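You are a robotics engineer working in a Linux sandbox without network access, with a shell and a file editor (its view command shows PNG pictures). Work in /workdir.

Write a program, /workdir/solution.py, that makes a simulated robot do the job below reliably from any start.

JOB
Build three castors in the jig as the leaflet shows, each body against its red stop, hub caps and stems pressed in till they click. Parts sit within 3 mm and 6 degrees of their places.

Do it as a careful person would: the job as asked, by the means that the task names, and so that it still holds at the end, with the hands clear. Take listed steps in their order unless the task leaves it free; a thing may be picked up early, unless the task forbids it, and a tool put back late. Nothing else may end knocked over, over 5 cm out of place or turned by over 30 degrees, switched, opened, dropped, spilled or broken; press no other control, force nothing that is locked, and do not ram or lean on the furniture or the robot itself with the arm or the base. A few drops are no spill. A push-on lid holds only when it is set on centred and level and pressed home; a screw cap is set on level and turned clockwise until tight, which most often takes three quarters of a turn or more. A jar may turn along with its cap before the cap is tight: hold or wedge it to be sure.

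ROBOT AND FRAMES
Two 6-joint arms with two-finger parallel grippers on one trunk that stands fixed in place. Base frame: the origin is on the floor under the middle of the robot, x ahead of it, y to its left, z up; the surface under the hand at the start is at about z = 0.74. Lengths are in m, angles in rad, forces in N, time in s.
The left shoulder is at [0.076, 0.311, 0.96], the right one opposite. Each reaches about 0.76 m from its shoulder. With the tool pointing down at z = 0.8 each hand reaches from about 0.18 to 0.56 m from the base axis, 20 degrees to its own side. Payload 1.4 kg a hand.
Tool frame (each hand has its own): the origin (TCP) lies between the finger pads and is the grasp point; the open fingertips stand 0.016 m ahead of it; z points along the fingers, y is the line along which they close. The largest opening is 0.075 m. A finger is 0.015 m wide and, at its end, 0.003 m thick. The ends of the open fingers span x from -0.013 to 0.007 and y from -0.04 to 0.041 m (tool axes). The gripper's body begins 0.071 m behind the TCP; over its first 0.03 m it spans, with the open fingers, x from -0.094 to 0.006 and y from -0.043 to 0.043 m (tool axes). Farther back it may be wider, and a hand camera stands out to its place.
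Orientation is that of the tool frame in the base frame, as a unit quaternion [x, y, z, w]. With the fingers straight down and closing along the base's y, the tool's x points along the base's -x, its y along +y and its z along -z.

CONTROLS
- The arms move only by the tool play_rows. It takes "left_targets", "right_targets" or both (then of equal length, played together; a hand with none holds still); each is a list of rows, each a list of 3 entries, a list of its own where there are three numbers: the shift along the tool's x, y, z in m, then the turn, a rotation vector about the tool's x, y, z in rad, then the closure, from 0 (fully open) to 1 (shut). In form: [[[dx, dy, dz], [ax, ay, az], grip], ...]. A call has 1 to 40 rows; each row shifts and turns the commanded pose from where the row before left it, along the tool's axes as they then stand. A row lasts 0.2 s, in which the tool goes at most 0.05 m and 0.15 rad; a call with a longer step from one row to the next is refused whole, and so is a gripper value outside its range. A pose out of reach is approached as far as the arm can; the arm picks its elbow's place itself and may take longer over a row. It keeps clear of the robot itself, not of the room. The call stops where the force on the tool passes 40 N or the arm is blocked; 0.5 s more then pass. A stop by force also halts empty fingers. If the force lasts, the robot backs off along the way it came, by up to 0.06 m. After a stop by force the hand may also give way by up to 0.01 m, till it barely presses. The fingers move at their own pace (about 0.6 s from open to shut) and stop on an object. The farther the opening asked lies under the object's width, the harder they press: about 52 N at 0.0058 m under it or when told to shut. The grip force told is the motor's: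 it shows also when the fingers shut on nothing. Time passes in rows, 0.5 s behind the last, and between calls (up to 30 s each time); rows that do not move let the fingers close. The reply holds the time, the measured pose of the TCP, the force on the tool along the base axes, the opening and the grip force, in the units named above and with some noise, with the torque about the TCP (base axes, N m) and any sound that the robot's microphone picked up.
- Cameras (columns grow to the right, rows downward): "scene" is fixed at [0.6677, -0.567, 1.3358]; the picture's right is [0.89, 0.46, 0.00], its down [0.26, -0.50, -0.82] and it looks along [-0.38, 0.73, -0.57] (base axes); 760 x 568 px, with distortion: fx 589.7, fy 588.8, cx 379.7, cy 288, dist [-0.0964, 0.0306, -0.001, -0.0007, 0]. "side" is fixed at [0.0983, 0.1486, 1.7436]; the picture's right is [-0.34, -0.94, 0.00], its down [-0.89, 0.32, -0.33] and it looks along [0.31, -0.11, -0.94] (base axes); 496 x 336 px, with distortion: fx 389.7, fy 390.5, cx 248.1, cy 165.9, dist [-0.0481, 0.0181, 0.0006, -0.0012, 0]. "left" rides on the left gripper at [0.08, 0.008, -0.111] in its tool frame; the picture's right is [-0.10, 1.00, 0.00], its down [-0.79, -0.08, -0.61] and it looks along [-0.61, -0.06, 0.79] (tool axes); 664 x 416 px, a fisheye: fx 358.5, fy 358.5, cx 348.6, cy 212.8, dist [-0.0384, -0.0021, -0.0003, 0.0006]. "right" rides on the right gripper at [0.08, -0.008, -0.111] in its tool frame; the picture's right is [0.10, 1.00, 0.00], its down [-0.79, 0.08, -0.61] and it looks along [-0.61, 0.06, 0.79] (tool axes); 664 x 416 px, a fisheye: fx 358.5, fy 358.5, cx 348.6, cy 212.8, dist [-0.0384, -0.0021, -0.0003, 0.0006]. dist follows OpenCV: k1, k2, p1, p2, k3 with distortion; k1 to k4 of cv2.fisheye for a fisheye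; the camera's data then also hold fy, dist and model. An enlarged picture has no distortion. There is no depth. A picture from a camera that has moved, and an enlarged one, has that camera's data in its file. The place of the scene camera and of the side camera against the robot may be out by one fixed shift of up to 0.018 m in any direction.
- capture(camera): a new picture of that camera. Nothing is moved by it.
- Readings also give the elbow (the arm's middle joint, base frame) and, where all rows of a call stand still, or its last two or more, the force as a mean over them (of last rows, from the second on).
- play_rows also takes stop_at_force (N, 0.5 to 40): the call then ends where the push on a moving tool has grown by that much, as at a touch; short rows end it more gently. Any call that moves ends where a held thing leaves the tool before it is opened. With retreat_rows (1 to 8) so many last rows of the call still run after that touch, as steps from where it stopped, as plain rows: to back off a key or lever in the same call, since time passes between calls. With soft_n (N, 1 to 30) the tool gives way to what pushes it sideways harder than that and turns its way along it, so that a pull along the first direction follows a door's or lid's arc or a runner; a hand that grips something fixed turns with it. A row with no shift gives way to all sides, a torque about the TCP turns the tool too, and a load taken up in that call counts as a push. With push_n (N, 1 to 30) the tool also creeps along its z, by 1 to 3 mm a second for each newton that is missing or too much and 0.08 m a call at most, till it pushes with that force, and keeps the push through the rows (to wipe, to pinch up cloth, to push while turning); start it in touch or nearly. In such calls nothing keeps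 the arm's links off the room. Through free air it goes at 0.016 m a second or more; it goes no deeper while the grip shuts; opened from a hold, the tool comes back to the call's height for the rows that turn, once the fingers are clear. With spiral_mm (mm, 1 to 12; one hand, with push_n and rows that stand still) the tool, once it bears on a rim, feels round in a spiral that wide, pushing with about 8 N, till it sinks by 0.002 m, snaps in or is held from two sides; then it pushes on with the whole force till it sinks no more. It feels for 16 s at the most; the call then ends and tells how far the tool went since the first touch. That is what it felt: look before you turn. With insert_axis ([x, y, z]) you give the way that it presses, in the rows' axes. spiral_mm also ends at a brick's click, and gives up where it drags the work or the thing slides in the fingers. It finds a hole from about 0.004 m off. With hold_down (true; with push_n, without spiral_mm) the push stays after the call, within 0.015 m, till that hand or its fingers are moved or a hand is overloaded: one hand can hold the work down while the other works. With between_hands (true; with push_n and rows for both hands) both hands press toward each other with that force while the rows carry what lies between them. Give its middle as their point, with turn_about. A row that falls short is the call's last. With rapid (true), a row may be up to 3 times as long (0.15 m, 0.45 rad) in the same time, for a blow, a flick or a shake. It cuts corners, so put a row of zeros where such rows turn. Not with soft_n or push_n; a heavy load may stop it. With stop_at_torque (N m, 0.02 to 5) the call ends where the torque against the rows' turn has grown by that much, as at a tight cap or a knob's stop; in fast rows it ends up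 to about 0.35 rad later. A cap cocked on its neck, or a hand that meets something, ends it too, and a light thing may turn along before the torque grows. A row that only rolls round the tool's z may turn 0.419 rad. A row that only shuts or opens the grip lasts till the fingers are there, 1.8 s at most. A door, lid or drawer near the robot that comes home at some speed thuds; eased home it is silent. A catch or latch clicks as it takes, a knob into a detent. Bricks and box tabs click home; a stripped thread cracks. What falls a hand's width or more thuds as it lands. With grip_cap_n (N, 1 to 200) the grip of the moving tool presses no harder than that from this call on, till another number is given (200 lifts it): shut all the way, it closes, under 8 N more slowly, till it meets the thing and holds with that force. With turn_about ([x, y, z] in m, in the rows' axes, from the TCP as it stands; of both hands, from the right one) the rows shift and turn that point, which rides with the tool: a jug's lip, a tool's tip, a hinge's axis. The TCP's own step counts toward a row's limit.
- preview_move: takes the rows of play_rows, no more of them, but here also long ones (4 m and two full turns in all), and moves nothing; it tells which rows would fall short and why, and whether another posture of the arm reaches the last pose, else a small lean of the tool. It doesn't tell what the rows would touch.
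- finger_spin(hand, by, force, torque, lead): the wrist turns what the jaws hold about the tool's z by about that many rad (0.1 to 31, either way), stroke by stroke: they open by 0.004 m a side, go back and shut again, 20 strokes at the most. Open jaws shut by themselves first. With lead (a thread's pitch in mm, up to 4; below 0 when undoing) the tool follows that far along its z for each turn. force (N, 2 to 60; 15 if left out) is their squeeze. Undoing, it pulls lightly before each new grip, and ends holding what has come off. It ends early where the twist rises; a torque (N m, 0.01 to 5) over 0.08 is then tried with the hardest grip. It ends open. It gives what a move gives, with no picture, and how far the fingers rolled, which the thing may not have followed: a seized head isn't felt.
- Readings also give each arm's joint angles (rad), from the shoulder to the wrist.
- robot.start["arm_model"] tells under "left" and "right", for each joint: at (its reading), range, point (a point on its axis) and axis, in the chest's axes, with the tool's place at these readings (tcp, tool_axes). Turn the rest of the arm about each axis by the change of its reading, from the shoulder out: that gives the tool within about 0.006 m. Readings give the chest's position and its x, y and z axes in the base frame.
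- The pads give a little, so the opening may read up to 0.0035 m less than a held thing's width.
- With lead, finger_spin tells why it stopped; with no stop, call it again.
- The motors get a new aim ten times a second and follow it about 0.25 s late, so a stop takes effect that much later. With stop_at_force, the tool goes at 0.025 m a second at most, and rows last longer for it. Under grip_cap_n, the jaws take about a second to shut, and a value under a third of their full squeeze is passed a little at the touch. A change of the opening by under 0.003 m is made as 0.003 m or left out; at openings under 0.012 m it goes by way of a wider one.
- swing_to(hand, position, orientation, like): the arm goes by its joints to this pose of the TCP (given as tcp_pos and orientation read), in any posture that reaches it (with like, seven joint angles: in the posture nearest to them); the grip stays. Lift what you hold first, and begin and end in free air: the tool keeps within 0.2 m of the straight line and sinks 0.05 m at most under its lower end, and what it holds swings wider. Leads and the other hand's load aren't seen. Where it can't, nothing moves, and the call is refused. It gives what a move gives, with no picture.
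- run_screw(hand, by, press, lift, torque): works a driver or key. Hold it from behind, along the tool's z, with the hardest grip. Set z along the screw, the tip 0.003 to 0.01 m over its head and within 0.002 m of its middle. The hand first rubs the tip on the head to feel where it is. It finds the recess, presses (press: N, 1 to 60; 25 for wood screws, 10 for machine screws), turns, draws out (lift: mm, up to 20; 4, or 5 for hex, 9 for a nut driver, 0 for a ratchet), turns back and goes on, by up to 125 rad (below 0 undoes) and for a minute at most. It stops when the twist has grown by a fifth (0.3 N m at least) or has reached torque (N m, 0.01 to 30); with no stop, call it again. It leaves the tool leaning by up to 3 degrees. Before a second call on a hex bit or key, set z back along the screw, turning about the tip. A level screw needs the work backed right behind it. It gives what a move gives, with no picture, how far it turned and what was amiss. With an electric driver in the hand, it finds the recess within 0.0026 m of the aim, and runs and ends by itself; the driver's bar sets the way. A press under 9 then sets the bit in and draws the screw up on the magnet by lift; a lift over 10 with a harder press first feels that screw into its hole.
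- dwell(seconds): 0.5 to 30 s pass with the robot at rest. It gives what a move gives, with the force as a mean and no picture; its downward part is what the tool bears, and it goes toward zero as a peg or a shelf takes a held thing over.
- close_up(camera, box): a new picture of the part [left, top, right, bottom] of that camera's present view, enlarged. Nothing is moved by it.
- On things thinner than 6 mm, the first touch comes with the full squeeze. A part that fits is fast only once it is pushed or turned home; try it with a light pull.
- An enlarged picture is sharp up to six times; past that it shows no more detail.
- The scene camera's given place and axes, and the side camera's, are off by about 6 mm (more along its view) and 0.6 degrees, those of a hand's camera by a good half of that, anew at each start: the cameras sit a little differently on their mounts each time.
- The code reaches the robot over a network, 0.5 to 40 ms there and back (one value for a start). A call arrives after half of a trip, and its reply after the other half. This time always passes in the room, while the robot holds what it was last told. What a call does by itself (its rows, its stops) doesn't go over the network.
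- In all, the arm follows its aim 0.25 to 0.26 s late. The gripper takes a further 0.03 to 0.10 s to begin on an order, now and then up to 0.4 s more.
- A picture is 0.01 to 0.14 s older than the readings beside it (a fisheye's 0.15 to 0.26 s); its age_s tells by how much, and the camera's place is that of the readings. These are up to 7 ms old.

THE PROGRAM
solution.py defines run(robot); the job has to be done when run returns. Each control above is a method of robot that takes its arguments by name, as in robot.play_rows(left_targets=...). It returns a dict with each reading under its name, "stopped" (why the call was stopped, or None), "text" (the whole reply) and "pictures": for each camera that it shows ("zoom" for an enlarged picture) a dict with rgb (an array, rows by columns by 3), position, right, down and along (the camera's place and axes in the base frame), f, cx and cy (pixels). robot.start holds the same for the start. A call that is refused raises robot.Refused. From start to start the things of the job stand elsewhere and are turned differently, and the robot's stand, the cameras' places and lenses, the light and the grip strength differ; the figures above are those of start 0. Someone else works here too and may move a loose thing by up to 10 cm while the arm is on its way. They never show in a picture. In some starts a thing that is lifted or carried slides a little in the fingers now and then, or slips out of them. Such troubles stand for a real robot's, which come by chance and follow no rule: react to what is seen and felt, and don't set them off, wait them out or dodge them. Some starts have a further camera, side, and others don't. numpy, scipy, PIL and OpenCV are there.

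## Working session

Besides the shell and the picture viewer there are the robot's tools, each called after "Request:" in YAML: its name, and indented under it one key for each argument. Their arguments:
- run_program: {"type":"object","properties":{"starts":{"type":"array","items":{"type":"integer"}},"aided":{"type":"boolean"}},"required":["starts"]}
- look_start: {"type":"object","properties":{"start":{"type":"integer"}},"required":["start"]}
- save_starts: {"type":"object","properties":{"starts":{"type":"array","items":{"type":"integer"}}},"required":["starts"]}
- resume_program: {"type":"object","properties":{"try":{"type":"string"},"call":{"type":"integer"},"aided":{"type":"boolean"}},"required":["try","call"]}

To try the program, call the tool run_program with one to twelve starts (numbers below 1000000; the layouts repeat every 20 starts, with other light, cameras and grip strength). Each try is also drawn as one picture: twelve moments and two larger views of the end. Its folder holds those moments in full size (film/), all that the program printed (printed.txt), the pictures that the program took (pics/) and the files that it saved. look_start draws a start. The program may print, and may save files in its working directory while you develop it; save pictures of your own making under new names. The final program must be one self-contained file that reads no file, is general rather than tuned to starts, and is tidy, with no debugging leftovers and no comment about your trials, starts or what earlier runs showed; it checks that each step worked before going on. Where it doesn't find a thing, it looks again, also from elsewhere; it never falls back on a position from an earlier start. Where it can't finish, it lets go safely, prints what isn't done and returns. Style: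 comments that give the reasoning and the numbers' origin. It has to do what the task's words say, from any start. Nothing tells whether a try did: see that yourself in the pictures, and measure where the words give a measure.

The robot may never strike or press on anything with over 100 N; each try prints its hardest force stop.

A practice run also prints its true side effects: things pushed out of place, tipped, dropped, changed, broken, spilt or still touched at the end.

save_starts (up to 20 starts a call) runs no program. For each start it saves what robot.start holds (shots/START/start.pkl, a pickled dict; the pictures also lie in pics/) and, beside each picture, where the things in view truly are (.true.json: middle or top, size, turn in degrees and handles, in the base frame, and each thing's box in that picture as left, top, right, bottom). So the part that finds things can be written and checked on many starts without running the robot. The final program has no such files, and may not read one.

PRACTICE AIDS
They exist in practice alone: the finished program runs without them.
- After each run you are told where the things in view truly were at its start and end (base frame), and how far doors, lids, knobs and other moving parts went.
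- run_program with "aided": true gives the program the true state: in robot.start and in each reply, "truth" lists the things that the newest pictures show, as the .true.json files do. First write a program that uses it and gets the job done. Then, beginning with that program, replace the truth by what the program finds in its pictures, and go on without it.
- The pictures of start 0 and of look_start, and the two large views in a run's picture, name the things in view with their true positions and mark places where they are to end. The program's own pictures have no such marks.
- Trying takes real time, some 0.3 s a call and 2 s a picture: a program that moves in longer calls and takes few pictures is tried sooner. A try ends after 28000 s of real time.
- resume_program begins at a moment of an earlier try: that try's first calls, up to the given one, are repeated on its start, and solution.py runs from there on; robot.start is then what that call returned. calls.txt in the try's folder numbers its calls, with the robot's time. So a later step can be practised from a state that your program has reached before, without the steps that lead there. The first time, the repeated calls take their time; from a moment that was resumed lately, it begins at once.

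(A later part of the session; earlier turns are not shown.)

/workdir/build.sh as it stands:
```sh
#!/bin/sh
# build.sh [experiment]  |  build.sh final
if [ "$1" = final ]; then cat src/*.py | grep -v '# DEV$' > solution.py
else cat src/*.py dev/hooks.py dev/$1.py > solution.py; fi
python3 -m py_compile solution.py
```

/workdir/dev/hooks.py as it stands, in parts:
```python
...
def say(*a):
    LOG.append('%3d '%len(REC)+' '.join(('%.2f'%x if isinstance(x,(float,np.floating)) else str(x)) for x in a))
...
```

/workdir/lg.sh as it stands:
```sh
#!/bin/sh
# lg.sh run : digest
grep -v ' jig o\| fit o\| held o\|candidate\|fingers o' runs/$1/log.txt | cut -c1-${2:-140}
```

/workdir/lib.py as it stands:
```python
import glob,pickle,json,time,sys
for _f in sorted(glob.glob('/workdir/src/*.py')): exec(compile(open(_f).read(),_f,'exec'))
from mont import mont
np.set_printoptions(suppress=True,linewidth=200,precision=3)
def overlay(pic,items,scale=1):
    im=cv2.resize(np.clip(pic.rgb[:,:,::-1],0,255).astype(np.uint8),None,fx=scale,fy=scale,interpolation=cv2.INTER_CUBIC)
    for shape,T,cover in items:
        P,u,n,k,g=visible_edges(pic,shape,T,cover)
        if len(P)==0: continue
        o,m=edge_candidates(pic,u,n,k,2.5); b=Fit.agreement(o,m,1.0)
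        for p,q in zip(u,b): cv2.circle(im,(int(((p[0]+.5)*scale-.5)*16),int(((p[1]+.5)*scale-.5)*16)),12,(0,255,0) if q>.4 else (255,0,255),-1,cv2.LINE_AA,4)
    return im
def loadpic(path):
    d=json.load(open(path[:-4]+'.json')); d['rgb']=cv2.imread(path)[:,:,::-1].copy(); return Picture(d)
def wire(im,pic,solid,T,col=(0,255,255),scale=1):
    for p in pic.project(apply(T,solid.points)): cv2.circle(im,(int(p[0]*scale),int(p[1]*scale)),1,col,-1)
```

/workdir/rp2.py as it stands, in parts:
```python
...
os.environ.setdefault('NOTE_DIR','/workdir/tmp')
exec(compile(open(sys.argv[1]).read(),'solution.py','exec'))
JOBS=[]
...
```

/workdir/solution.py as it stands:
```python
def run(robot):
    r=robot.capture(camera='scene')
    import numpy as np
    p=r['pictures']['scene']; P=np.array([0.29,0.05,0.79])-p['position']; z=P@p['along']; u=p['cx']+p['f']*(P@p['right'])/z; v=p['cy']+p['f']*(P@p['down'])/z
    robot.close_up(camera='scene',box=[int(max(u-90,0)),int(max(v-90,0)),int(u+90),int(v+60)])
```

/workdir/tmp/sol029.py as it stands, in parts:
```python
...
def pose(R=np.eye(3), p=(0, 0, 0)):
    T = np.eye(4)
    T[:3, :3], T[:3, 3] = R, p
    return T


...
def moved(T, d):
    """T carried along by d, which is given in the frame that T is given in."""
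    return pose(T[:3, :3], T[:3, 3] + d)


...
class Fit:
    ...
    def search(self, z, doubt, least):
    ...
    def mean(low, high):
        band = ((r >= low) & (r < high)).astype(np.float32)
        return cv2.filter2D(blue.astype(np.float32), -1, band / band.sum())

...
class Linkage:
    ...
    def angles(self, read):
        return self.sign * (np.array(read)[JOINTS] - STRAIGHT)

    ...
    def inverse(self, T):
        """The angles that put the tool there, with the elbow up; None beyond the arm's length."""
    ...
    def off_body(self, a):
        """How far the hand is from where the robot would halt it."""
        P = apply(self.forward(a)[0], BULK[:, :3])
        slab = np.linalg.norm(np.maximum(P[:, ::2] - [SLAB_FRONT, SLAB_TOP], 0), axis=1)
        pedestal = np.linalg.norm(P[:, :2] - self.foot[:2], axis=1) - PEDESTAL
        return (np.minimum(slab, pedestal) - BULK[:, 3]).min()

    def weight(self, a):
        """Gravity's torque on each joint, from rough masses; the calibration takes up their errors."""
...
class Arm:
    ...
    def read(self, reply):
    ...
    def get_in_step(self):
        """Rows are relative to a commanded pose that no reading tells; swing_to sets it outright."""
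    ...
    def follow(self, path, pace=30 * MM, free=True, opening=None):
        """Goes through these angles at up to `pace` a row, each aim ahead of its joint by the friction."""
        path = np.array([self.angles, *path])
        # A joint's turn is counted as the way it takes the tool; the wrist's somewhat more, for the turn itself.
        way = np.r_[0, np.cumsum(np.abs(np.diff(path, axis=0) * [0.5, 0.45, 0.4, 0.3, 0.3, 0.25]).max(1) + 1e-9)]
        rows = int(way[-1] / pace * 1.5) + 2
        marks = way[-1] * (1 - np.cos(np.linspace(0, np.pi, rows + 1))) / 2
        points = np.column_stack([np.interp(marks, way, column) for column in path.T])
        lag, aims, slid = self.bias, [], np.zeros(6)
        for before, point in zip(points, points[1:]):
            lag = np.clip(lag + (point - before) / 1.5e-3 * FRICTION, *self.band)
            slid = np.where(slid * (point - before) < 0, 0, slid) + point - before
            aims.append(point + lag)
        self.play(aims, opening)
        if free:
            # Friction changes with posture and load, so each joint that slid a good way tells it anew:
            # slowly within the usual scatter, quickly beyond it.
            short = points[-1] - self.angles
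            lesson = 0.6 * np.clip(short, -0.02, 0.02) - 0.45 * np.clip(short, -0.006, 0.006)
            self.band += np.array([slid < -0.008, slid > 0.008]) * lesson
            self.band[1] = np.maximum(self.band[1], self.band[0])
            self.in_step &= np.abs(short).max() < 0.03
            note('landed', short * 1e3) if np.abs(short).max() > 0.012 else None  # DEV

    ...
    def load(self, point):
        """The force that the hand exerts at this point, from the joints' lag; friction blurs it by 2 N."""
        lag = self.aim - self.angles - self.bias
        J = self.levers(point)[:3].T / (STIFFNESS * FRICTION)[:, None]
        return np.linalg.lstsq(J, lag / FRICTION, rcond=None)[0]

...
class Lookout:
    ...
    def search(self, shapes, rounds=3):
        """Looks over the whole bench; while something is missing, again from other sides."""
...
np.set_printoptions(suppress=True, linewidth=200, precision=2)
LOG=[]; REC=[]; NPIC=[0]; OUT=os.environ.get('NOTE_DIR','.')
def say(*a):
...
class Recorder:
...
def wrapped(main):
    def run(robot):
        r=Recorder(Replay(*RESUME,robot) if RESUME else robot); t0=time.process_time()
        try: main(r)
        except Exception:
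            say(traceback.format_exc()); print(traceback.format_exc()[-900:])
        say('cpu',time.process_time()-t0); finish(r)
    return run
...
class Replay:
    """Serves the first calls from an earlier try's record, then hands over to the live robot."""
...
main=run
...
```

View /workdir/tmp/ov.png

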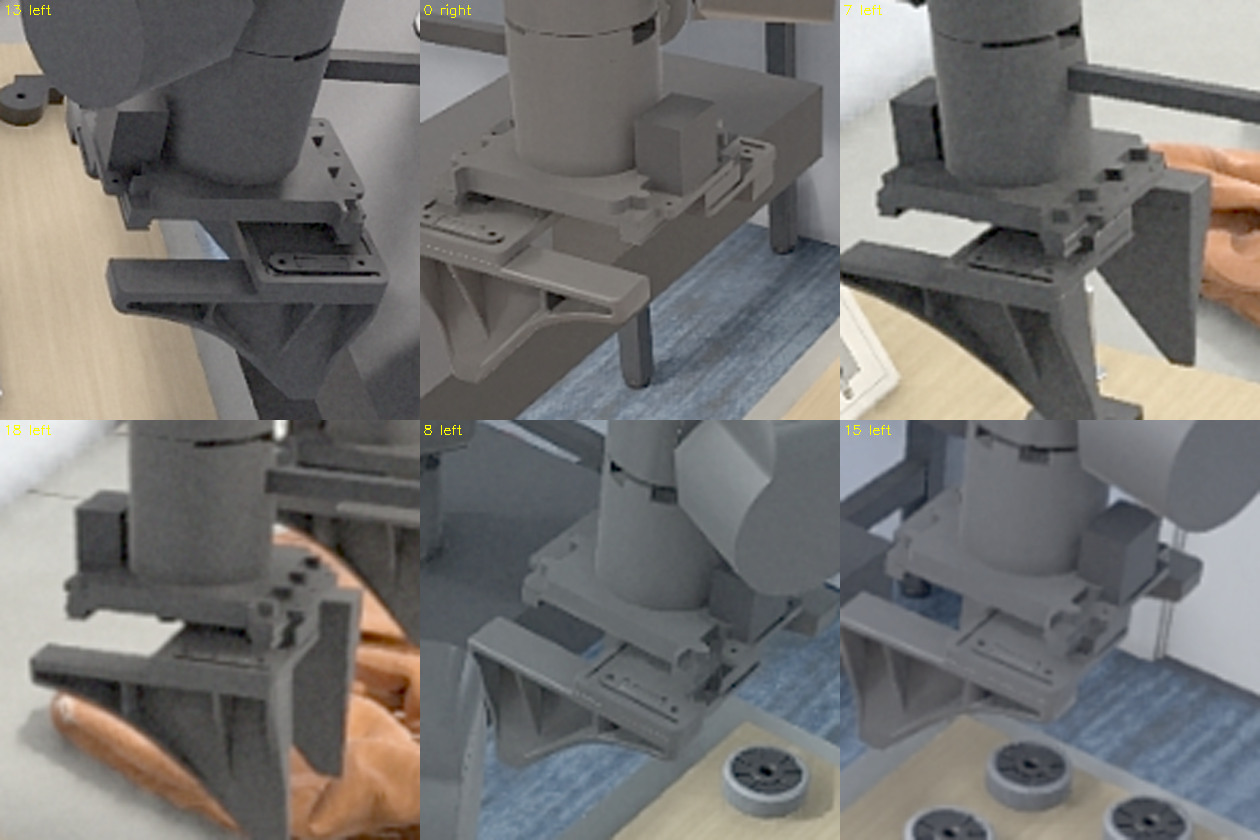

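```bash
cd /workdir && cat > lagdump.py <<'EOF'
import sys,os
os.environ.setdefault('NOTE_DIR','/workdir/tmp')
src=open(sys.argv[1]).read().replace("        if free:\n","        DUMP.append((self.side,free,self.aim.copy(),self.angles.copy(),slid,self.linkage.weight(self.angles),self.held.shape.name if self.held else '',len(REC),self.in_step,pace,points[-1],self.band.copy()))\n        if free:\n")
DUMP=[]
exec(compile(src,'solution.py','exec'))
r=Recorder(Replay(sys.argv[2]))
try: main(r)
except Reached: pass
pickle.dump(DUMP,open('tmp/lag_%s.pkl'%sys.argv[2].split('/')[-1],'wb'))
EOF
(python3 lagdump.py tmp/sol029.py runs/029_start29; python3 lagdump.py tmp/sol029.py runs/029_start34) > /dev/null & (python3 lagdump.py tmp/sol029.py runs/029_start22) > /dev/null; wait
cat > tmp/q4.py <<'EOF'
import pickle,numpy as np,glob
np.set_printoptions(suppress=True,precision=1,linewidth=200)
for f in sorted(glob.glob('tmp/lag_*.pkl')):
  D=pickle.load(open(f,'rb'))
  for side in('left','right'):
    E=[d for d in D if d[0]==side and d[1] and d[8]]
    if len(E)<25: continue
    print(f,side,len(E))
    for j in range(6):
        R=[(np.sign(d[4][j]),d[5][j],(d[2][j]-d[3][j])*1e3,d[3][j],(d[10][j]-d[3][j])*1e3) for d in E if abs(d[4][j])>0.008]
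        R=np.array(R); s,w,y,a,sh=R.T
        A=np.c_[np.ones(len(s)),s,w-w.mean(),s*(abs(w)-abs(w).mean())]; W=np.ones(len(s))
        for it in range(5):
            c=np.linalg.lstsq(A*W[:,None],y*W,rcond=None)[0]; r=y-A@c; W=1/np.sqrt(1+(r/8)**2)
        print(' j',j,'n',len(s),'w %.2f±%.2f'%(w.mean(),w.std()),'coef',c,'res %.1f'%(1.48*np.median(abs(r))),'as flown %.1f'%(1.48*np.median(abs(sh))))
EOF
python3 tmp/q4.py
```

```text
tmp/lag_029_start22.pkl left 227
 j 0 n 71 w 0.00±0.00 coef [0.3 2.9 0.  0. ] res 2.1 as flown 2.3
 j 1 n 224 w 7.49±2.27 coef [-2.2 11.2 -0.2  1.2] res 3.0 as flown 3.6
 j 2 n 201 w 4.78±0.58 coef [-1.7  7.2  1.  -1.2] res 4.0 as flown 4.3
 j 3 n 209 w 0.52±0.34 coef [-0.4  5.1 -0.5  4.3] res 5.2 as flown 5.7
 j 4 n 56 w -0.02±0.05 coef [  0.4   3.3 -16.8  -0.9] res 2.6 as flown 3.0
 j 5 n 62 w -0.00±0.00 coef [ -0.2   3.9 313.3 668.2] res 2.9 as flown 3.6
tmp/lag_029_start29.pkl left 217
 j 0 n 61 w 0.00±0.00 coef [0.4 4.4 0.  0. ] res 1.8 as flown 1.8
 j 1 n 216 w 8.80±2.28 coef [-2.1 12.2 -0.3  1.1] res 2.6 as flown 3.5
 j 2 n 186 w 4.81±0.51 coef [-1.8  6.2  1.5 -1. ] res 4.1 as flown 4.0
 j 3 n 205 w 0.52±0.33 coef [-1.2  4.4 -2.2  2.4] res 4.8 as flown 5.1
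 j 4 n 53 w -0.03±0.06 coef [-0.1  4.8 -0.1 19.9] res 3.4 as flown 3.9
 j 5 n 58 w 0.00±0.00 coef [ -0.7   4.3 305.2 267. ] res 2.9 as flown 2.8
tmp/lag_029_start34.pkl left 130
 j 0 n 64 w 0.00±0.00 coef [0.6 3.9 0.  0. ] res 1.4 as flown 1.6
 j 1 n 120 w 8.37±2.87 coef [-2.8 11.5 -0.4  0.8] res 2.9 as flown 4.2
 j 2 n 115 w 4.67±0.73 coef [-0.4  6.1 -0.   0.7] res 5.1 as flown 6.1
 j 3 n 123 w 0.26±0.32 coef [-1.4  5.3 -1.5  3.9] res 4.6 as flown 5.4
 j 4 n 46 w -0.04±0.09 coef [-1.3  6.4  1.6 20.2] res 2.3 as flown 2.6
 j 5 n 49 w 0.00±0.00 coef [   -0.6     5.6 -1013.9   748.6] res 3.3 as flown 3.7
tmp/lag_029_start34.pkl right 65
 j 0 n 22 w 0.00±0.00 coef [-0.5  4.4  0.   0. ] res 1.4 as flown 1.6
 j 1 n 64 w 11.40±1.80 coef [-2.8 15.3 -0.2  1.4] res 3.5 as flown 3.7
 j 2 n 53 w 5.67±0.36 coef [-1.4  4.4  2.7 -3.8] res 6.2 as flown 6.6
 j 3 n 65 w 1.00±0.33 coef [-3.5  5.5  0.5 -0.7] res 6.5 as flown 6.6
 j 4 n 20 w -0.01±0.05 coef [  0.1   5.3 -31.8  36. ] res 1.6 as flown 3.0
 j 5 n 20 w -0.00±0.00 coef [   0.1    5.3 -145.6  860.7] res 2.1 as flown 2.4
```

```bash
cd /workdir && python3 - <<'EOF'
import pickle,numpy as np
np.set_printoptions(suppress=True,precision=0,linewidth=200)
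D=pickle.load(open('tmp/lag_029_start22.pkl','rb'))
for d in D:
    if 154<=d[7]<=184: print(d[7],'slid',d[4]*1e3,'lag',(d[2]-d[3])*1e3,'short',(d[10]-d[3])*1e3,'band',d[11][:,1:4].T.ravel()*1e3, np.array2string(d[5][1:5],precision=1))
EOF
./lg.sh 029_start34 150 | awk '($1>=250 && $1<=270) || ($1>=318 && $1<=365) || $1>=455' | grep -v 'line up\|tried\|press'
```

```text
154 slid [  1. -66.  -6.  72.   0.  -1.] lag [  1. -21.  -2.   9.  -1.  -1.] short [-2. -4.  6.  6. -2.  2.] band [-17.  46.  -7.   9. -23.   3.] [ 8.8  3.2 -0.6 -0.2]
156 slid [   -0.   294.  1086. -1827.     0.     0.] lag [  4.   6.  -4.   2. -10.   1.] short [  1. -40. -13.  25.  -6.   4.] band [-17.  46.  -7.   9. -23.   4.] [4.5 3.6 1.1 0.3]
160 slid [  -0.   91.   40. -190.    0.    0.] lag [  4.  10.   8. -25. -15.   0.] short [  1.   0.   3. -19. -11.   5.] band [-14.  10.  -8.   5.  -6.   5.] [4.7 3.1 1.1 0.3]
162 slid [ -0.  48.   6. -53.   0.   0.] lag [ 0.  4.  1. -6. -2. -1.] short [-0. -6. -4.  8. -2. -1.] band [-14.  10.  -8.   5. -14.   5.] [4.7 3.1 1.1 0.3]
164 slid [ -1.  46.   6. -52.   0.   0.] lag [ -1.   9.   1. -12.  -3.  -0.] short [ 2.  0. -5. -0. -3. -0.] band [-14.   9.  -8.   5. -12.   5.] [4.6 3.2 1.1 0.3]
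166 slid [ -3.  46.   6. -52.   0.   0.] lag [-2.  4. -1.  2. -3. -2.] short [ 2. -5. -6. 14. -4. -2.] band [-14.   9.  -8.   5. -12.   5.] [4.7 3.2 1.1 0.3]
168 slid [ -1.  49.   6. -55.   0.   0.] lag [-1.  8.  2. -9. -5.  2.] short [ 2.  0. -3. -3. -5.  2.] band [-14.   8.  -8.   5.  -6.   5.] [4.6 3.2 1.1 0.3]
170 slid [ -0.  47.   6. -54.   0.   0.] lag [  1.   6.   6. -13.  -5.   5.] short [ 2. -3.  1. -7. -6.  5.] band [-14.   8.  -8.   5.  -7.   5.] [4.7 3.2 1.1 0.3]
172 slid [ -2.  48.   7. -55.   0.   0.] lag [  1.   8.   4. -17.  -4.  -0.] short [ 4. -0. -1. -9. -4. -0.] band [-14.   8.  -8.   5.  -8.   5.] [4.7 3.3 1.1 0.3]
174 slid [ -0.  46.   7. -53.   0.   0.] lag [ 2. 10.  1. -7. -1. -2.] short [ 0.  2. -4.  4. -1. -2.] band [-14.   8.  -8.   5. -11.   5.] [4.7 3.3 1.1 0.3]
176 slid [ -0.  44.   7. -51.   0.   0.] lag [ 0.  6.  2. -9. -2. -0.] short [ 1. -2. -3.  1. -2. -0.] band [-14.   8.  -8.   5. -10.   5.] [4.7 3.3 1.1 0.3]
178 slid [ -0.  45.   7. -52.   0.   0.] lag [-2.  4. -0. -1. -2. -0.] short [-1. -4. -6.  9. -2. -0.] band [-14.   8.  -8.   5. -10.   5.] [4.7 3.3 1.1 0.3]
180 slid [ -1.  45.   7. -52.   0.   0.] lag [-2.  6.  1. -6. -3.  2.] short [ 0. -1. -5.  1. -3.  2.] band [-14.   7.  -8.   5.  -7.   5.] [4.7 3.4 1.1 0.3]
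182 slid [ -2.  45.   7. -52.   0.   0.] lag [ -4.   8.   4. -14.  -2.   3.] short [-1.  1. -1. -7. -2.  3.] band [-14.   7.  -8.   5.  -7.   5.] [4.7 3.4 1.1 0.3]
184 slid [-546.  297.   88. -266.    0.    2.] lag [ -1.  13.  -0.   6. -11.  -7.] short [ 3.  6. -6. 15. -7. -8.] band [-14.   7.  -8.   5.  -9.   5.] [4.7 3.3 0.2 0.5]
251 sitting body 0.52 [ 0.04  0.48 -0.12] 0.19 0.30
251 DONE body 1 398.40
251 ways body 2 r1.5
255 landed [ 2.06  7.12 -9.15 12.98 -1.79  0.86]
258 TROUBLE Lost('a body is not where it was')
259 landed [ 1.26 12.83  8.32 -3.31 -3.56 -3.95]
262 ways body 2 r2.1
267 pick miss [-0.09  0.1  -3.32] [-0.16  0.15 -0.12]
269 pick miss [0.15 0.   0.13] [-0.29  0.34 -0.11]
319 sitting wheel 0.61 [ 0.58  0.11 -0.1 ] 0.13 0.01
319 DONE wheel 0 506.70
319 ways wheel 1 l4.1 l5.6
326 TROUBLE Lost('a wheel is not where it was')
331 confirm wheel 0.66 [-120.  191.    1.]
331 ways wheel 1 l5.1 l4.6
338 TROUBLE Lost('a wheel is not where it was')
343 confirm wheel 0.66 [-120.  191.    0.]
343 ways wheel 1 l5.0 l4.8
348 pick miss [ 0.15 -0.26  0.07] [0.08 0.01 0.03]
350 shut 48.40 27.10
358 home 0.03 [-0.14 -0.5  -0.37]
363 sitting wheel 0.61 [ 0.68  0.36 -0.13] 0.53 0.00
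363 DONE wheel 1 583.80
363 ways wheel 2 
363 TROUBLE Trouble('no wheel can be brought to the nest')
363 ways wheel 2 
363 TROUBLE Trouble('no wheel can be brought to the nest')
363 ways wheel 2 
363 TROUBLE Trouble('no wheel can be brought to the nest')
363 ways wheel 2 
363 TROUBLE Trouble('no wheel can be brought to the nest')
363 ways wheel 2 
363 TROUBLE Trouble('no wheel can be brought to the nest')
363 ways wheel 2 
363 TROUBLE Trouble('no wheel can be brought to the nest')
363 ways wheel 2 
363 TROUBLE Trouble('no wheel can be brought to the nest')
363 ways wheel 2 
363 TROUBLE Trouble('no wheel can be brought to the nest')
363 ways wheel 2 
363 TROUBLE Trouble('no wheel can be brought to the nest')
363 ways wheel 2 
363 TROUBLE Trouble('no wheel can be brought to the nest')
363 ways wheel 2 
363 TROUBLE Trouble('no wheel can be brought to the nest')
363 ways wheel 2 
363 TROUBLE Trouble('no wheel can be brought to the nest')
363 ways cap 0 l0.5 l0.5 l0.6
465 landed [ 1.71 -3.27 15.07 -6.61  2.69 -0.01]
475 home -0.11 [ 0.75 -0.04 -0.71]
481 sitting stem 0.73 [-0.79 -0.42 -0.15] 0.80 0.00
482 landed [  0.3  -11.1   30.46 -21.61   2.35   2.36]
487 vice miss [0.68 1.83 0.44] [ 0.1  -0.36 -0.07]
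489 vice miss [ 1.13 -0.23  1.33] [ 0.05 -0.38 -0.03]
491 TEXT heard: snap
492 clamped 55.80 55.70 [0.14 0.31 1.66] 3
495 landed [ -1.41 -11.96  26.74 -13.08   0.84  -0.64]
495 DONE stem 0 803.60
495 ways stem 1 l1.6 l1.6
501 pick miss [ 0.89 -1.49  0.62] [ 0.25 -0.16  0.04]
503 pick miss [ 1.95 -0.23  0.15] [ 0.23 -0.4  -0.16]
505 pick miss [-0.25  0.9  -0.44] [ 0.17 -0.2  -0.02]
507 shut 9.60 55.10
532 home -0.35 [ 0.42 -0.07 -1.66]
538 sitting stem 0.73 [-1.8   0.53 -0.38] 0.76 0.00
543 vice miss [ 0.24  2.6  -1.35] [-0.01  0.15  0.02]
545 vice miss [ 0.51 -0.49 -0.07] [0.04 0.16 0.24]
547 TEXT heard: snap
548 clamped 55.80 55.30 [0.18 0.09 0.68] 4
551 DONE stem 1 894.20
554 off stop True 1.57 -3.42
555 landed [-1.06  7.58 -4.87 13.2  -2.12 -1.97]
559 vice miss [ 0.34  0.73 -1.6 ] [-0.16 -0.25 -0.39]
561 vice miss [ 0.79 -0.27  1.47] [-0.31 -0.64 -0.33]
564 clamped 55.80 55.10 [ 0.27 -0.11 -0.81] 4
570 off stop True 1.57 -3.01
571 landed [ 1.51 -6.49 15.46 -5.01 -3.01  0.27]
575 vice miss [ 0.76  0.57 -0.65] [-0.02 -0.31 -0.01]
577 vice miss [ 0.74 -0.73  0.48] [-0.09 -0.58  0.05]
580 clamped 55.80 54.40 [0.23 0.31 1.64] 4
583 landed [ -2.44 -11.98  15.33 -13.56  -0.23   1.29]
586 off stop True 1.37 -4.06
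589 off stop True -0.43 -0.93
590 cpu 125.60
```

```bash
cd /workdir && awk '($1>=255 && $1<=258) || ($1>=320 && $1<=326)|| ($1>=332 && $1<=338)' runs/029_start34/log.txt | cut -c1-140; grep -n ' 74[456] \|^74[456] ' runs/029_start22/log.txt | cut -c1-140; awk '$1>=528 && $1<=562' runs/029_start36/log.txt | grep -v candidate | cut -c1-150 | head -70
```

```text
255 landed [ 2.06  7.12 -9.15 12.98 -1.79  0.86]
256    jig o345_jig n 30 share 0.21 moved [0.73 1.82 1.69] [-0.01 -0.17  0.21]
256    fit o346_body n 102 share 0.29 moved [0.86 1.04 1.4 ] [-0.38 -0.16  0.26]
256    fit o347_body n 101 share 0.28 moved [0.99 0.43 0.77] [-0.42 -0.12  0.97]
256    fit o348_body n 101 share 0.28 moved [-0.61  0.41  0.95] [-0.31 -0.42  0.91]
256    fit o349_body n 102 share 0.28 moved [1.89 0.07 1.17] [-0.48  0.04  0.2 ]
256    fit o350_body n 101 share 0.29 moved [ 0.83 -1.47  0.93] [-0.45 -0.27  1.08]
256    fit o351_body n 101 share 0.29 moved [1.12 2.35 0.75] [-0.47 -0.14  0.99]
258 TROUBLE Lost('a body is not where it was')
321    jig o410_jig n 16 share 0.38 moved [-0.87 -0.25 -0.16] [ 0.01  0.03 -0.1 ]
321    fit o411_wheel n 127 share 0.59 moved [-0.62 -0.98 -0.48] [ 0.01  0.15 -0.01]
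321    fit o412_wheel n 124 share 0.59 moved [ 0.65  1.15 -0.42] [-0.02  0.04 -0.01]
322    jig o413_jig n 16 share 0.38 moved [-0.87 -0.25 -0.16] [ 0.01  0.03 -0.1 ]
322    fit o414_wheel n 273 share 0.54 moved [0.38 0.23 0.28] [ 0.27 -0.01  0.02]
322    fit o415_wheel n 274 share 0.54 moved [ 0.   -0.01  0.27] [0.31 0.02 0.01]
322    fit o416_wheel n 273 share 0.54 moved [-1.96 -0.01  0.29] [ 0.27  0.02 -0.04]
322    fit o417_wheel n 273 share 0.54 moved [1.95 0.01 0.28] [0.25 0.04 0.05]
322    fit o418_wheel n 273 share 0.54 moved [ 0.01 -1.95  0.28] [0.25 0.03 0.  ]
322    fit o419_wheel n 273 share 0.54 moved [-0.02  1.95  0.28] [0.27 0.02 0.01]
324    jig o420_jig n 0 share 0.00 moved [0. 0. 0.] [0. 0. 0.]
324    fit o421_wheel n 151 share 0.28 moved [ 1.41 -0.1   0.21] [0.38 0.14 0.04]
324    fit o422_wheel n 151 share 0.28 moved [ 0.02 -0.01  0.18] [0.35 0.08 0.01]
324    fit o423_wheel n 151 share 0.28 moved [-1.93 -0.03  0.17] [ 0.35  0.12 -0.04]
324    fit o424_wheel n 151 share 0.28 moved [1.95 0.03 0.22] [0.32 0.04 0.05]
324    fit o425_wheel n 151 share 0.28 moved [ 0.03 -1.98  0.16] [ 0.29  0.09 -0.  ]
324    fit o426_wheel n 151 share 0.28 moved [0.02 1.91 0.14] [0.35 0.12 0.01]
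326 TROUBLE Lost('a wheel is not where it was')
333    jig o433_jig n 21 share 0.39 moved [-0.55 -0.02 -0.19] [ 0.03  0.03 -0.06]
333    fit o434_wheel n 126 share 0.62 moved [ 0.31  0.17 -0.42] [-0.07  0.09 -0.  ]
333    fit o435_wheel n 125 share 0.64 moved [-0.73 -0.72 -0.21] [ 0.1  -0.06 -0.01]
334    jig o436_jig n 21 share 0.39 moved [-0.55 -0.02 -0.19] [ 0.03  0.03 -0.06]
334    fit o437_wheel n 273 share 0.56 moved [0.35 0.18 0.21] [ 0.4  -0.19  0.01]
334    fit o438_wheel n 275 share 0.56 moved [-0.   -0.    0.21] [ 0.4  -0.18  0.01]
334    fit o439_wheel n 275 share 0.56 moved [-1.95  0.    0.21] [ 0.41 -0.13 -0.04]
334    fit o440_wheel n 273 share 0.56 moved [ 1.95 -0.    0.21] [ 0.4  -0.18  0.05]
334    fit o441_wheel n 275 share 0.56 moved [ 0.   -1.95  0.2 ] [ 0.39 -0.18  0.  ]
334    fit o442_wheel n 273 share 0.56 moved [0.01 1.95 0.19] [ 0.39 -0.18  0.01]
336    jig o443_jig n 0 share 0.00 moved [0. 0. 0.] [0. 0. 0.]
336    fit o444_wheel n 151 share 0.34 moved [-0.03 -0.34  0.48] [0.48 0.23 0.01]
336    fit o445_wheel n 151 share 0.35 moved [ 0.01 -0.01  0.46] [0.52 0.3  0.01]
336    fit o446_wheel n 151 share 0.34 moved [-1.94 -0.01  0.45] [ 0.53  0.31 -0.03]
336    fit o447_wheel n 152 share 0.34 moved [1.94 0.01 0.48] [0.48 0.23 0.06]
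336    fit o448_wheel n 151 share 0.34 moved [ 0.01 -1.97  0.43] [0.49 0.27 0.01]
336    fit o449_wheel n 151 share 0.34 moved [0.01 1.94 0.44] [0.53 0.31 0.02]
338 TROUBLE Lost('a wheel is not where it was')
1186:745    jig o841_jig n 91 share 0.79 moved [-0.36  0.09 -0.25] [-0.08  0.09  0.09]
1187:746    jig o842_jig n 144 share 0.70 moved [0.17 0.58 0.37] [ 0.04 -0.04 -0.09]
1188:746    fit o843_body n 161 share 0.38 moved [-0.96  1.65  0.45] [-0.64  0.46  1.57]
1189:746 off stop False 2.76 -8.07
529    jig o739_jig n 25 share 0.64 moved [ 0.04 -0.78  0.3 ] [-0.03 -0.04 -0.1 ]
529    fit o740_stem n 103 share 0.76 moved [ 0.41 -0.97 -0.41] [ 0.51  0.12 -0.02]
529    fit o741_stem n 103 share 0.76 moved [ 0.34 -0.06 -0.02] [-0.05  0.11 -0.01]
529    fit o742_stem n 103 share 0.77 moved [ 0.62 -0.   -1.77] [ 0.1   0.14 -0.02]
529    fit o743_stem n 103 share 0.77 moved [0.17 0.03 1.45] [-0.1  0.1 -0. ]
529    fit o744_stem n 103 share 0.76 moved [ 0.54 -1.91 -0.27] [-0.02  0.14 -0.03]
529    fit o745_stem n 103 share 0.76 moved [ 0.36  1.88 -0.3 ] [-0.22  0.11 -0.  ]
529 pick miss [-1.26  0.56 -0.14] [0.04 0.22 0.67]
531 shut 17.80 54.10
533 TROUBLE Lost('a stem is not where it was')
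535    jig o746_jig n 134 share 0.85 moved [ 0.26 -0.48  0.02] [-0.03 -0.02 -0.02]
537    jig o747_jig n 0 share 0.00 moved [0. 0. 0.] [0. 0. 0.]
537    fit o748_stem n 94 share 0.61 moved [ 0.26 -2.85 -0.85] [-2.55  0.21 -0.03]
537    fit o749_stem n 111 share 0.68 moved [ 0.59  1.91 -0.53] [ 1.23  0.3  -0.04]
537    fit o750_stem n 116 share 0.24 moved [ 0.01  1.61 -2.88] [ 3.31  0.05 -0.  ]
537    fit o751_stem n 66 share 0.39 moved [-0.13 -4.71  6.28] [ 0.69 -0.05 -0.02]
537    fit o752_stem n 111 share 0.32 moved [ 0.12  3.57 -3.94] [ 1.24 -0.   -0.01]
537    fit o753_stem n 111 share 0.26 moved [ 0.13 -2.09  0.38] [ 1.68  0.05 -0.01]
537    fit o754_stem n 109 share 0.31 moved [-0.18  1.37 -1.73] [ 6.99 -0.17  0.01]
537    fit o755_stem n 111 share 0.33 moved [-0.49  2.2  -0.78] [-2.9  -0.29  0.02]
538    jig o756_jig n 0 share 0.00 moved [0. 0. 0.] [0. 0. 0.]
538    fit o757_stem n 218 share 0.66 moved [ 0.29 -0.42  1.43] [ 1.5   0.28 -0.01]
538 confirm stem 0.66 [100. 206.  17.]
538 ways stem 1 l2.2 l2.2
540    jig o758_jig n 16 share 0.79 moved [ 0.11  1.34 -0.25] [0.03 0.02 0.18]
540    fit o759_stem n 108 share 0.69 moved [ 1.18  0.9  -1.68] [-0.21  0.31 -0.03]
540    fit o760_stem n 105 share 0.76 moved [ 1.17  0.79 -0.43] [ 0.07  0.34 -0.06]
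541    jig o761_jig n 16 share 0.79 moved [ 0.11  1.34 -0.25] [0.03 0.02 0.18]
541    fit o762_stem n 247 share 0.73 moved [0.84 0.2  0.41] [-0.06  0.26 -0.04]
543    jig o763_jig n 0 share 0.00 moved [0. 0. 0.] [0. 0. 0.]
543    fit o764_stem n 103 share 0.76 moved [ 0.55  0.45 -0.11] [ 0.47  0.21 -0.02]
543    fit o765_stem n 103 share 0.77 moved [0.5  0.02 0.17] [ 0.05  0.2  -0.02]
543    fit o766_stem n 103 share 0.77 moved [ 0.76  0.01 -1.57] [ 0.    0.23 -0.04]
543    fit o767_stem n 103 share 0.76 moved [0.33 0.06 1.38] [-0.02  0.19 -0.01]
543    fit o768_stem n 103 share 0.77 moved [ 0.59 -1.9  -0.27] [ 0.05  0.24 -0.04]
543    fit o769_stem n 103 share 0.76 moved [ 0.47  1.97 -0.49] [-0.01  0.2  -0.01]
543 pick miss [-0.62 -0.06 -2.14] [0.36 0.17 0.49]
545    jig o770_jig n 0 share 0.00 moved [0. 0. 0.] [0. 0. 0.]
545    fit o771_stem n 103 share 0.74 moved [ 0.66 -0.45 -0.34] [ 0.11  0.19 -0.04]
545    fit o772_stem n 103 share 0.74 moved [ 0.63 -0.01  0.11] [ 0.03  0.21 -0.03]
545    fit o773_stem n 103 share 0.74 moved [ 0.84 -0.03 -1.61] [-0.02  0.21 -0.04]
545    fit o774_stem n 103 share 0.73 moved [0.37 0.01 1.41] [-0.06  0.16 -0.02]
545    fit o775_stem n 103 share 0.74 moved [ 0.69 -1.93 -0.15] [ 0.01  0.21 -0.05]
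545    fit o776_stem n 103 share 0.74 moved [ 0.59  1.93 -0.32] [-0.09  0.2  -0.02]
545 pick miss [-0.44 -0.01 -0.08] [0.38 0.17 0.67]
547 shut 9.40 54.20
548 STOPPED stopped in row 5 (left hand): the held thing left the tool; the commanded pose is now the measured one
548 TEXT stopped in row 5 (left hand): the held thing left the tool; the commanded pose is now the measured one
548 TROUBLE Stopped('stopped in row 5 (left hand): the held thing left the tool; the commanded pose is now the measured one')
552    jig o777_jig n 131 share 0.83 moved [ 0.03 -0.64 -0.05] [-0.03  0.   -0.06]
554    jig o778_jig n 0 share 0.00 moved [0. 0. 0.] [0. 0. 0.]
554    fit o779_stem n 110 share 0.68 moved [ 0.38 -3.15 -3.05] [-0.53  0.07 -0.04]
554    fit o780_stem n 111 share 0.65 moved [ 0.78 -0.2  -0.71] [-0.43  0.26 -0.06]
554    fit o781_stem n 111 share 0.31 moved [ 0.35  0.18 -1.25] [-0.23  0.05 -0.03]
554    fit o782_stem n 65 share 0.27 moved [ 0.04 -2.18  4.15] [ 4.3  -0.21 -0.01]
554    fit o783_stem n 111 share 0.36 moved [-0.42  0.08  0.69] [-8.5  -0.12  0.02]
554    fit o784_stem n 110 share 0.38 moved [-0.29  2.24 -1.48] [ 3.73 -0.22  0.01]
554    fit o785_stem n 0 share 0.00 moved [0. 0. 0.] [0. 0. 0.]
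554    fit o786_stem n 107 share 0.30 moved [-0.37  4.99  3.7 ] [ 0.27 -0.04  0.02]
555    jig o787_jig n 0 share 0.00 moved [0. 0. 0.] [0. 0. 0.]
555    fit o788_stem n 255 share 0.67 moved [0.17 1.16 1.17] [ 0.79  0.27 -0.  ]
555 confirm stem 0.67 [ 97. 262.  17.]
555 ways stem 1 l2.2 l2.4
557    jig o789_jig n 47 share 0.85 moved [-0.18 -1.09  0.04] [-0.04  0.03 -0.16]
557    fit o790_stem n 107 share 0.83 moved [ 0.7  -2.14  0.05] [ 0.43  0.12 -0.06]
557    fit o791_stem n 108 share 0.79 moved [ 0.6  -1.03  0.82] [ 0.4   0.15 -0.04]
558    jig o792_jig n 47 share 0.85 moved [-0.05 -0.14 -0.11] [-0.02  0.06 -0.04]
558    fit o793_stem n 250 share 0.69 moved [0.08 0.45 0.28] [-0.32  0.03 -0.01]
560    jig o794_jig n 28 share 0.76 moved [ 0.08 -1.    0.02] [-0.01 -0.03 -0.14]
560    fit o795_stem n 105 share 0.79 moved [ 0.28 -1.52  0.18] [ 0.52  0.16 -0.02]
```

```bash
cd /workdir && sed -i 's/^SOLIDS=\(.*\)$/SOLIDS=\1/' ov.py && python3 ov.py runs/029_start34 3 470 346 414 421 421r 444 && cp tmp/ov.png tmp/a.png && python3 ov.py runs/029_start22 3 470 843 843r 839 && cp tmp/ov.png tmp/b.png && python3 ov.py runs/029_start36 3 470 740 764 771 && python3 -c "
import cv2,numpy as np
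I=[cv2.imread('tmp/%s.png'%n) for n in('a','b','ov')]; w=max(i.shape[1] for i in I)
cv2.imwrite('tmp/ov.png',np.vstack([np.pad(i,((0,0),(0,w-i.shape[1]),(0,0))) for i in I]))"; ./lg.sh 029_start36 130 | awk '($1>=344 && $1<=362) || $1>=520'
```

```text
346 pick miss [-0.84 -1.92 -2.2 ] [0.12 0.38 0.16]
348 pick miss [-0.15  0.84  0.09] [ 0.    0.41 -0.12]
350 shut 48.50 26.60
352 STOPPED stopped in row 8 (left hand): the held thing left the tool; the commanded pose is now the measured one
352 TEXT stopped in row 8 (left hand): the held thing left the tool; the commanded pose is now the measured one
352 TROUBLE Stopped('stopped in row 8 (left hand): the held thing left the tool; the commanded pose is now the measured one')
359 confirm wheel 0.65 [ 39. 186.   0.]
359 ways wheel 0 l0.3 l0.4 l0.3 l0.3
520 DONE stem 0 887.10
520 ways stem 1 l1.6 l1.5
525 pick miss [-0.22 -0.93 -1.33] [0.35 0.14 1.51]
527 pick miss [ 1.95 -0.41  0.39] [-0.04  0.13  0.27]
529 pick miss [-1.26  0.56 -0.14] [0.04 0.22 0.67]
531 shut 17.80 54.10
533 TROUBLE Lost('a stem is not where it was')
538 confirm stem 0.66 [100. 206.  17.]
538 ways stem 1 l2.2 l2.2
543 pick miss [-0.62 -0.06 -2.14] [0.36 0.17 0.49]
545 pick miss [-0.44 -0.01 -0.08] [0.38 0.17 0.67]
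547 shut 9.40 54.20
548 STOPPED stopped in row 5 (left hand): the held thing left the tool; the commanded pose is now the measured one
548 TEXT stopped in row 5 (left hand): the held thing left the tool; the commanded pose is now the measured one
548 TROUBLE Stopped('stopped in row 5 (left hand): the held thing left the tool; the commanded pose is now the measured one')
555 confirm stem 0.67 [ 97. 262.  17.]
555 ways stem 1 l2.2 l2.4
560 pick miss [-0.41 -1.06 -2.53] [0.16 0.42 0.24]
562 pick miss [-0.89  1.    0.41] [0.21 0.68 0.13]
564 shut 9.40 54.20
572 line up ahead 6.14 miss [0.03 0.93 1.9 ] askew 1.26
575 line up ahead 3.31 miss [0.01 1.2  0.83] askew 0.40
578 line up ahead 3.36 miss [ 0.01 -1.35  1.03] askew 0.70
581 line up ahead 3.68 miss [ 0.01 -0.49  0.81] askew 0.89
584 line up ahead 3.80 miss [ 0.   -0.3   0.19] askew 0.77
585 tried [ 0.  0. -0.] 0 5.65 [-0.28  0.16  1.11]
586 home -0.01 [-0.08  0.2   0.91]
592 sitting stem 0.70 [-1.45  0.18 -0.5 ] 0.92 0.01
597 vice miss [0.37 3.78 0.16] [-0.08 -0.11 -0.35]
599 vice miss [ 0.27  0.76 -0.71] [0.08 0.03 0.19]
601 vice miss [-1.01  0.69 -1.35] [0.14 0.03 0.3 ]
603 vice miss [-0.41  0.22 -0.34] [ 0.12 -0.06  0.38]
605 TEXT heard: snap
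606 clamped 55.80 53.70 [ 0.21  0.61 -2.61] 4
609 DONE stem 1 1015.10
612 off stop True -0.03 -1.46
615 off stop True 0.64 -2.15
616 cpu 173.98
```

View /workdir/tmp/ov.png

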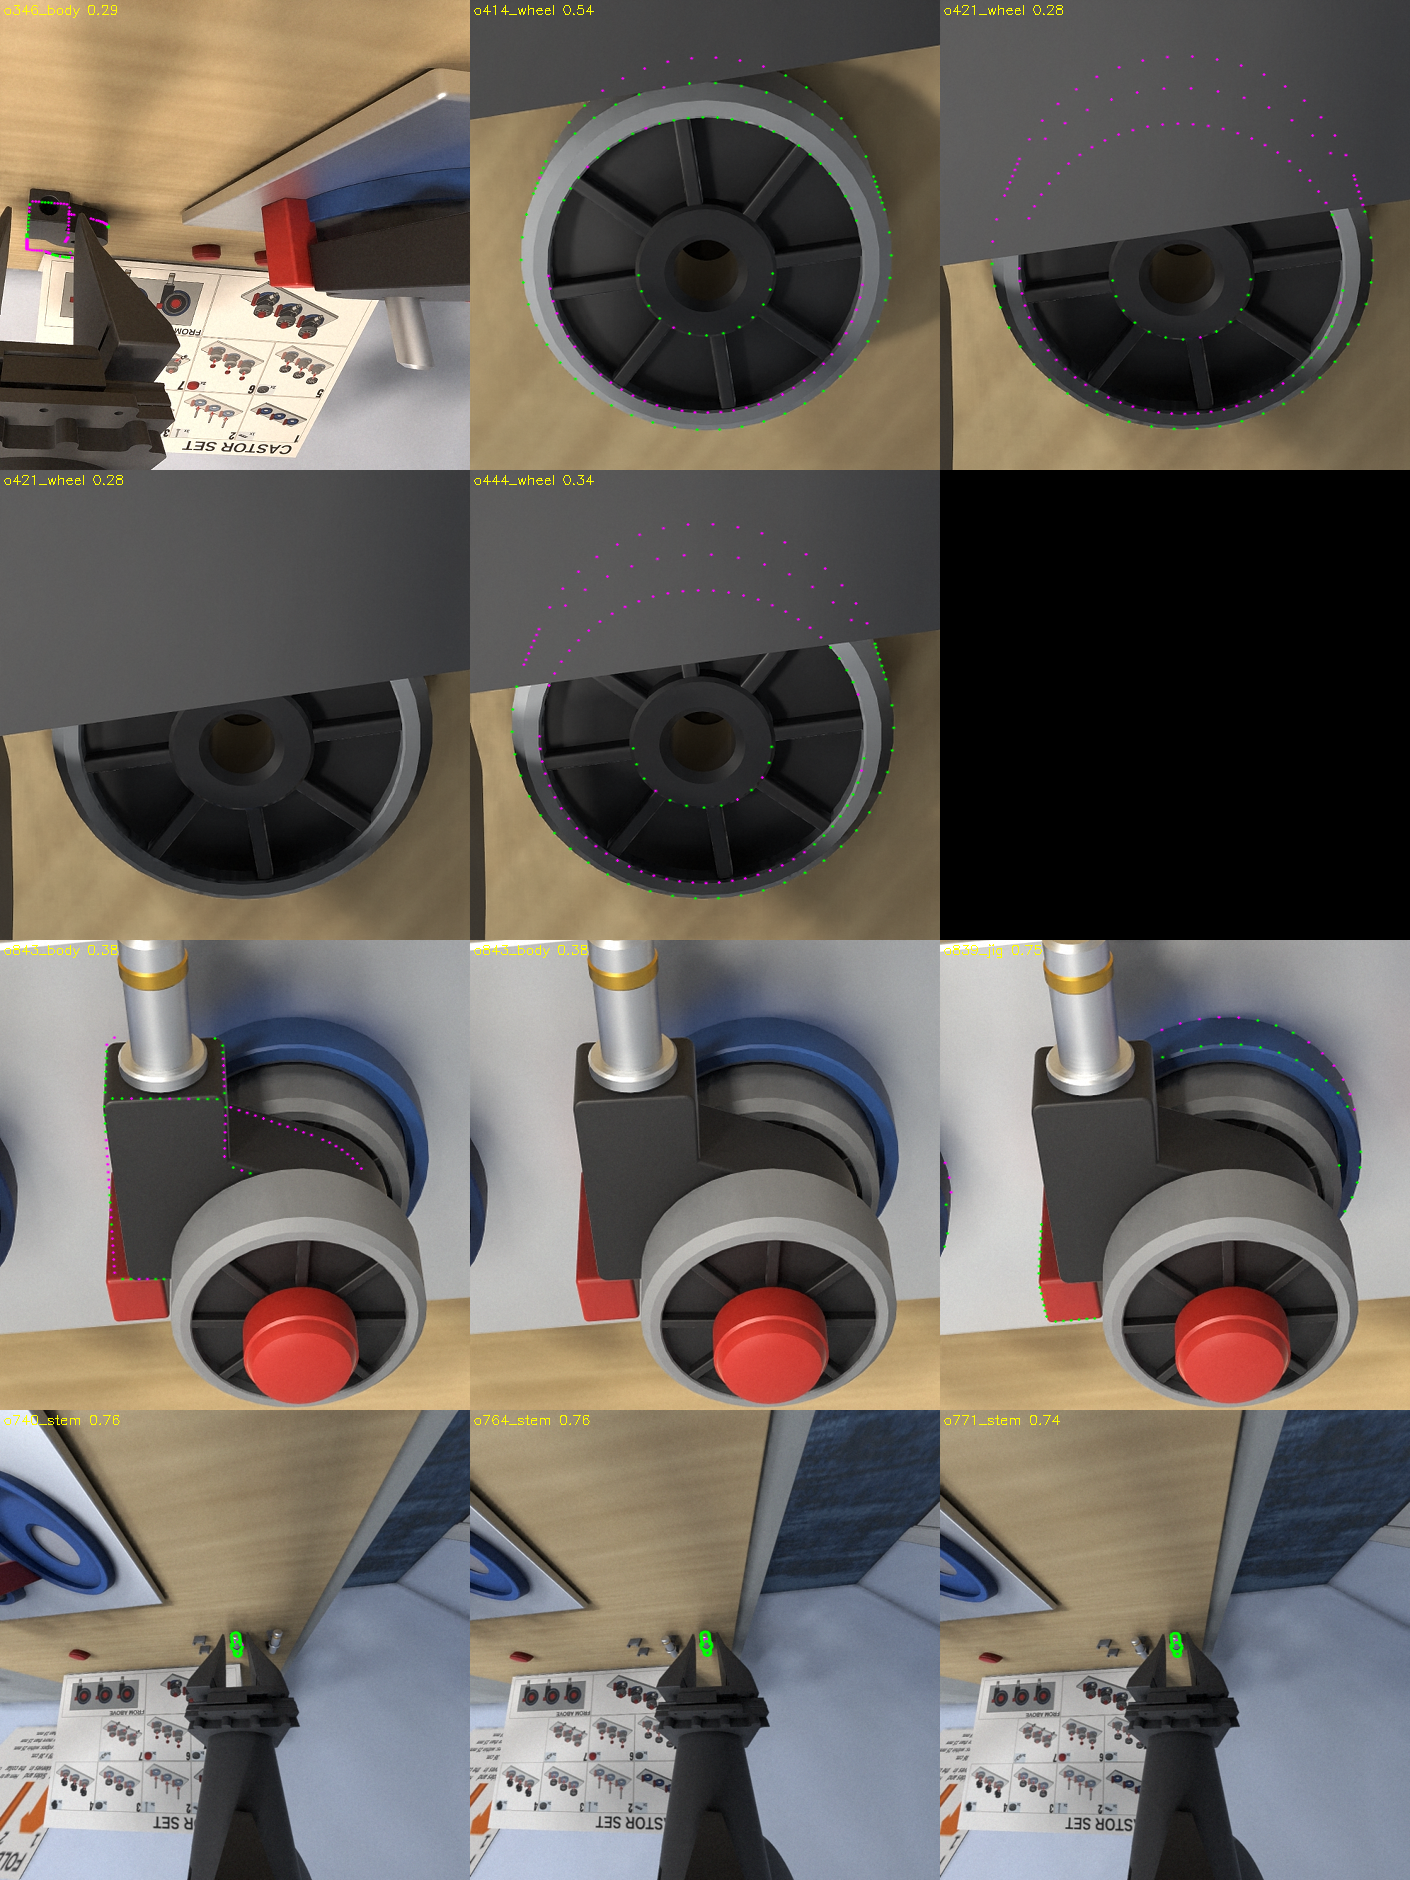

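```bash
cd /workdir && cat > dev/x10.py <<'EOF'
def main(robot):
    arm=Arm(robot,'left'); arm.get_in_step()
    arm.follow([arm.linkage.inverse(pose(rot(EY*0.2)@FINGERS_DOWN,(0.32,0.25,-0.08)))])
    out=[]
    for tilt,z,(y,spin),op in [*itertools.product((-8,-20,-32,-44),(0.755,0.775,0.795,0.82),((0.18,0),(0.30,0),(0.3,30)),(0.1,)),*itertools.product((-20,),(0.775,),((0.18,0),),(0.1,0.5,1.0))]:
        R=rot(EZ*spin*DEG)@rot(-EY*tilt*DEG)@FINGERS_DOWN
        A=inv(arm.chest)@pose(R,(0.24,y,z))
        path=[moved(A,EX*0.04)]+[moved(A,-EX*0.002*k) for k in range(39)]
        rows=[];C=arm.command
        for T in path:
            rows.append([*gap(C,T).reshape(2,3).tolist(),op]); C=T
        r=robot._r.preview_move(left_targets=rows)
        import re
        m=re.search(r'[Rr]ows? (\d+)',r['text']); k=int(m.group(1)) if m else 0
        a=arm.linkage.inverse(path[max(k-1,0)])
        say(tilt,z,y,spin,op,'x %.0f'%(path[k-1][0,3]*1e3),'model %.0f'%(arm.linkage.off_body(a)*1e3) if a is not None else '', 'body' in r['text'][:200])
    say(r['text'])
run=wrapped(main)
EOF
./build.sh x10
```

```text
(no output)
```

Request:
run_program:
  starts: [34]

```text
start 34: the program ran to its end; ended at 4 s after 53 calls; force stops 0; side effects: none; picture: runs/031_start34/film.png
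truly, at the start (base frame, m): castor axle middle [0.708, 0.016, 0.78], turned 8.0 degrees; castor wheel middle [0.362, 0.496, 0.757], turned 10.0 degrees; castor wheel middle [0.211, 0.184, 0.757], turned -45.0 degrees; castor body middle [0.498, -0.09, 0.758], turned -45.0 degrees; castor axle middle [0.362, -0.033, 0.78], turned 124.0 degrees; castor wheel middle [0.211, 0.297, 0.757], turned -45.0 degrees; castor wheel middle [0.267, 0.241, 0.757], turned -45.0 degrees; castor body middle [0.562, -0.026, 0.758], turned -45.0 degrees; castor axle middle [0.513, -0.181, 0.78], turned -17.0 degrees; castor wheel middle [0.267, 0.354, 0.757], turned -45.0 degrees; castor wheel middle [0.324, 0.297, 0.757], turned -45.0 degrees; castor body middle [0.626, 0.038, 0.758], turned -45.0 degrees; hub cap middle [0.49, 0.258, 0.755], turned -45.0 degrees; castor stem middle [0.332, 0.405, 0.766], turned -45.0 degrees; hub cap middle [0.532, 0.216, 0.755], turned -45.0 degrees; castor stem middle [0.371, 0.366, 0.766], turned -45.0 degrees
truly, at the end (base frame, m): castor axle middle [0.708, 0.016, 0.78], turned 8.0 degrees; castor wheel middle [0.362, 0.496, 0.757], turned 10.0 degrees; castor wheel middle [0.211, 0.184, 0.757], turned -45.0 degrees; castor body middle [0.498, -0.09, 0.758], turned -45.0 degrees; castor axle middle [0.362, -0.033, 0.78], turned 124.0 degrees; castor wheel middle [0.211, 0.297, 0.757], turned -45.0 degrees; castor wheel middle [0.267, 0.241, 0.757], turned -45.0 degrees; castor body middle [0.562, -0.026, 0.758], turned -45.0 degrees; castor axle middle [0.513, -0.181, 0.78], turned -17.0 degrees; castor wheel middle [0.267, 0.354, 0.757], turned -45.0 degrees; castor wheel middle [0.324, 0.297, 0.757], turned -45.0 degrees; castor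 body middle [0.626, 0.038, 0.758], turned -45.0 degrees; hub cap middle [0.49, 0.258, 0.755], turned -45.0 degrees; castor stem middle [0.332, 0.405, 0.766], turned -45.0 degrees; hub cap middle [0.532, 0.216, 0.755], turned -45.0 degrees; castor stem middle [0.371, 0.366, 0.766], turned -45.0 degrees
```

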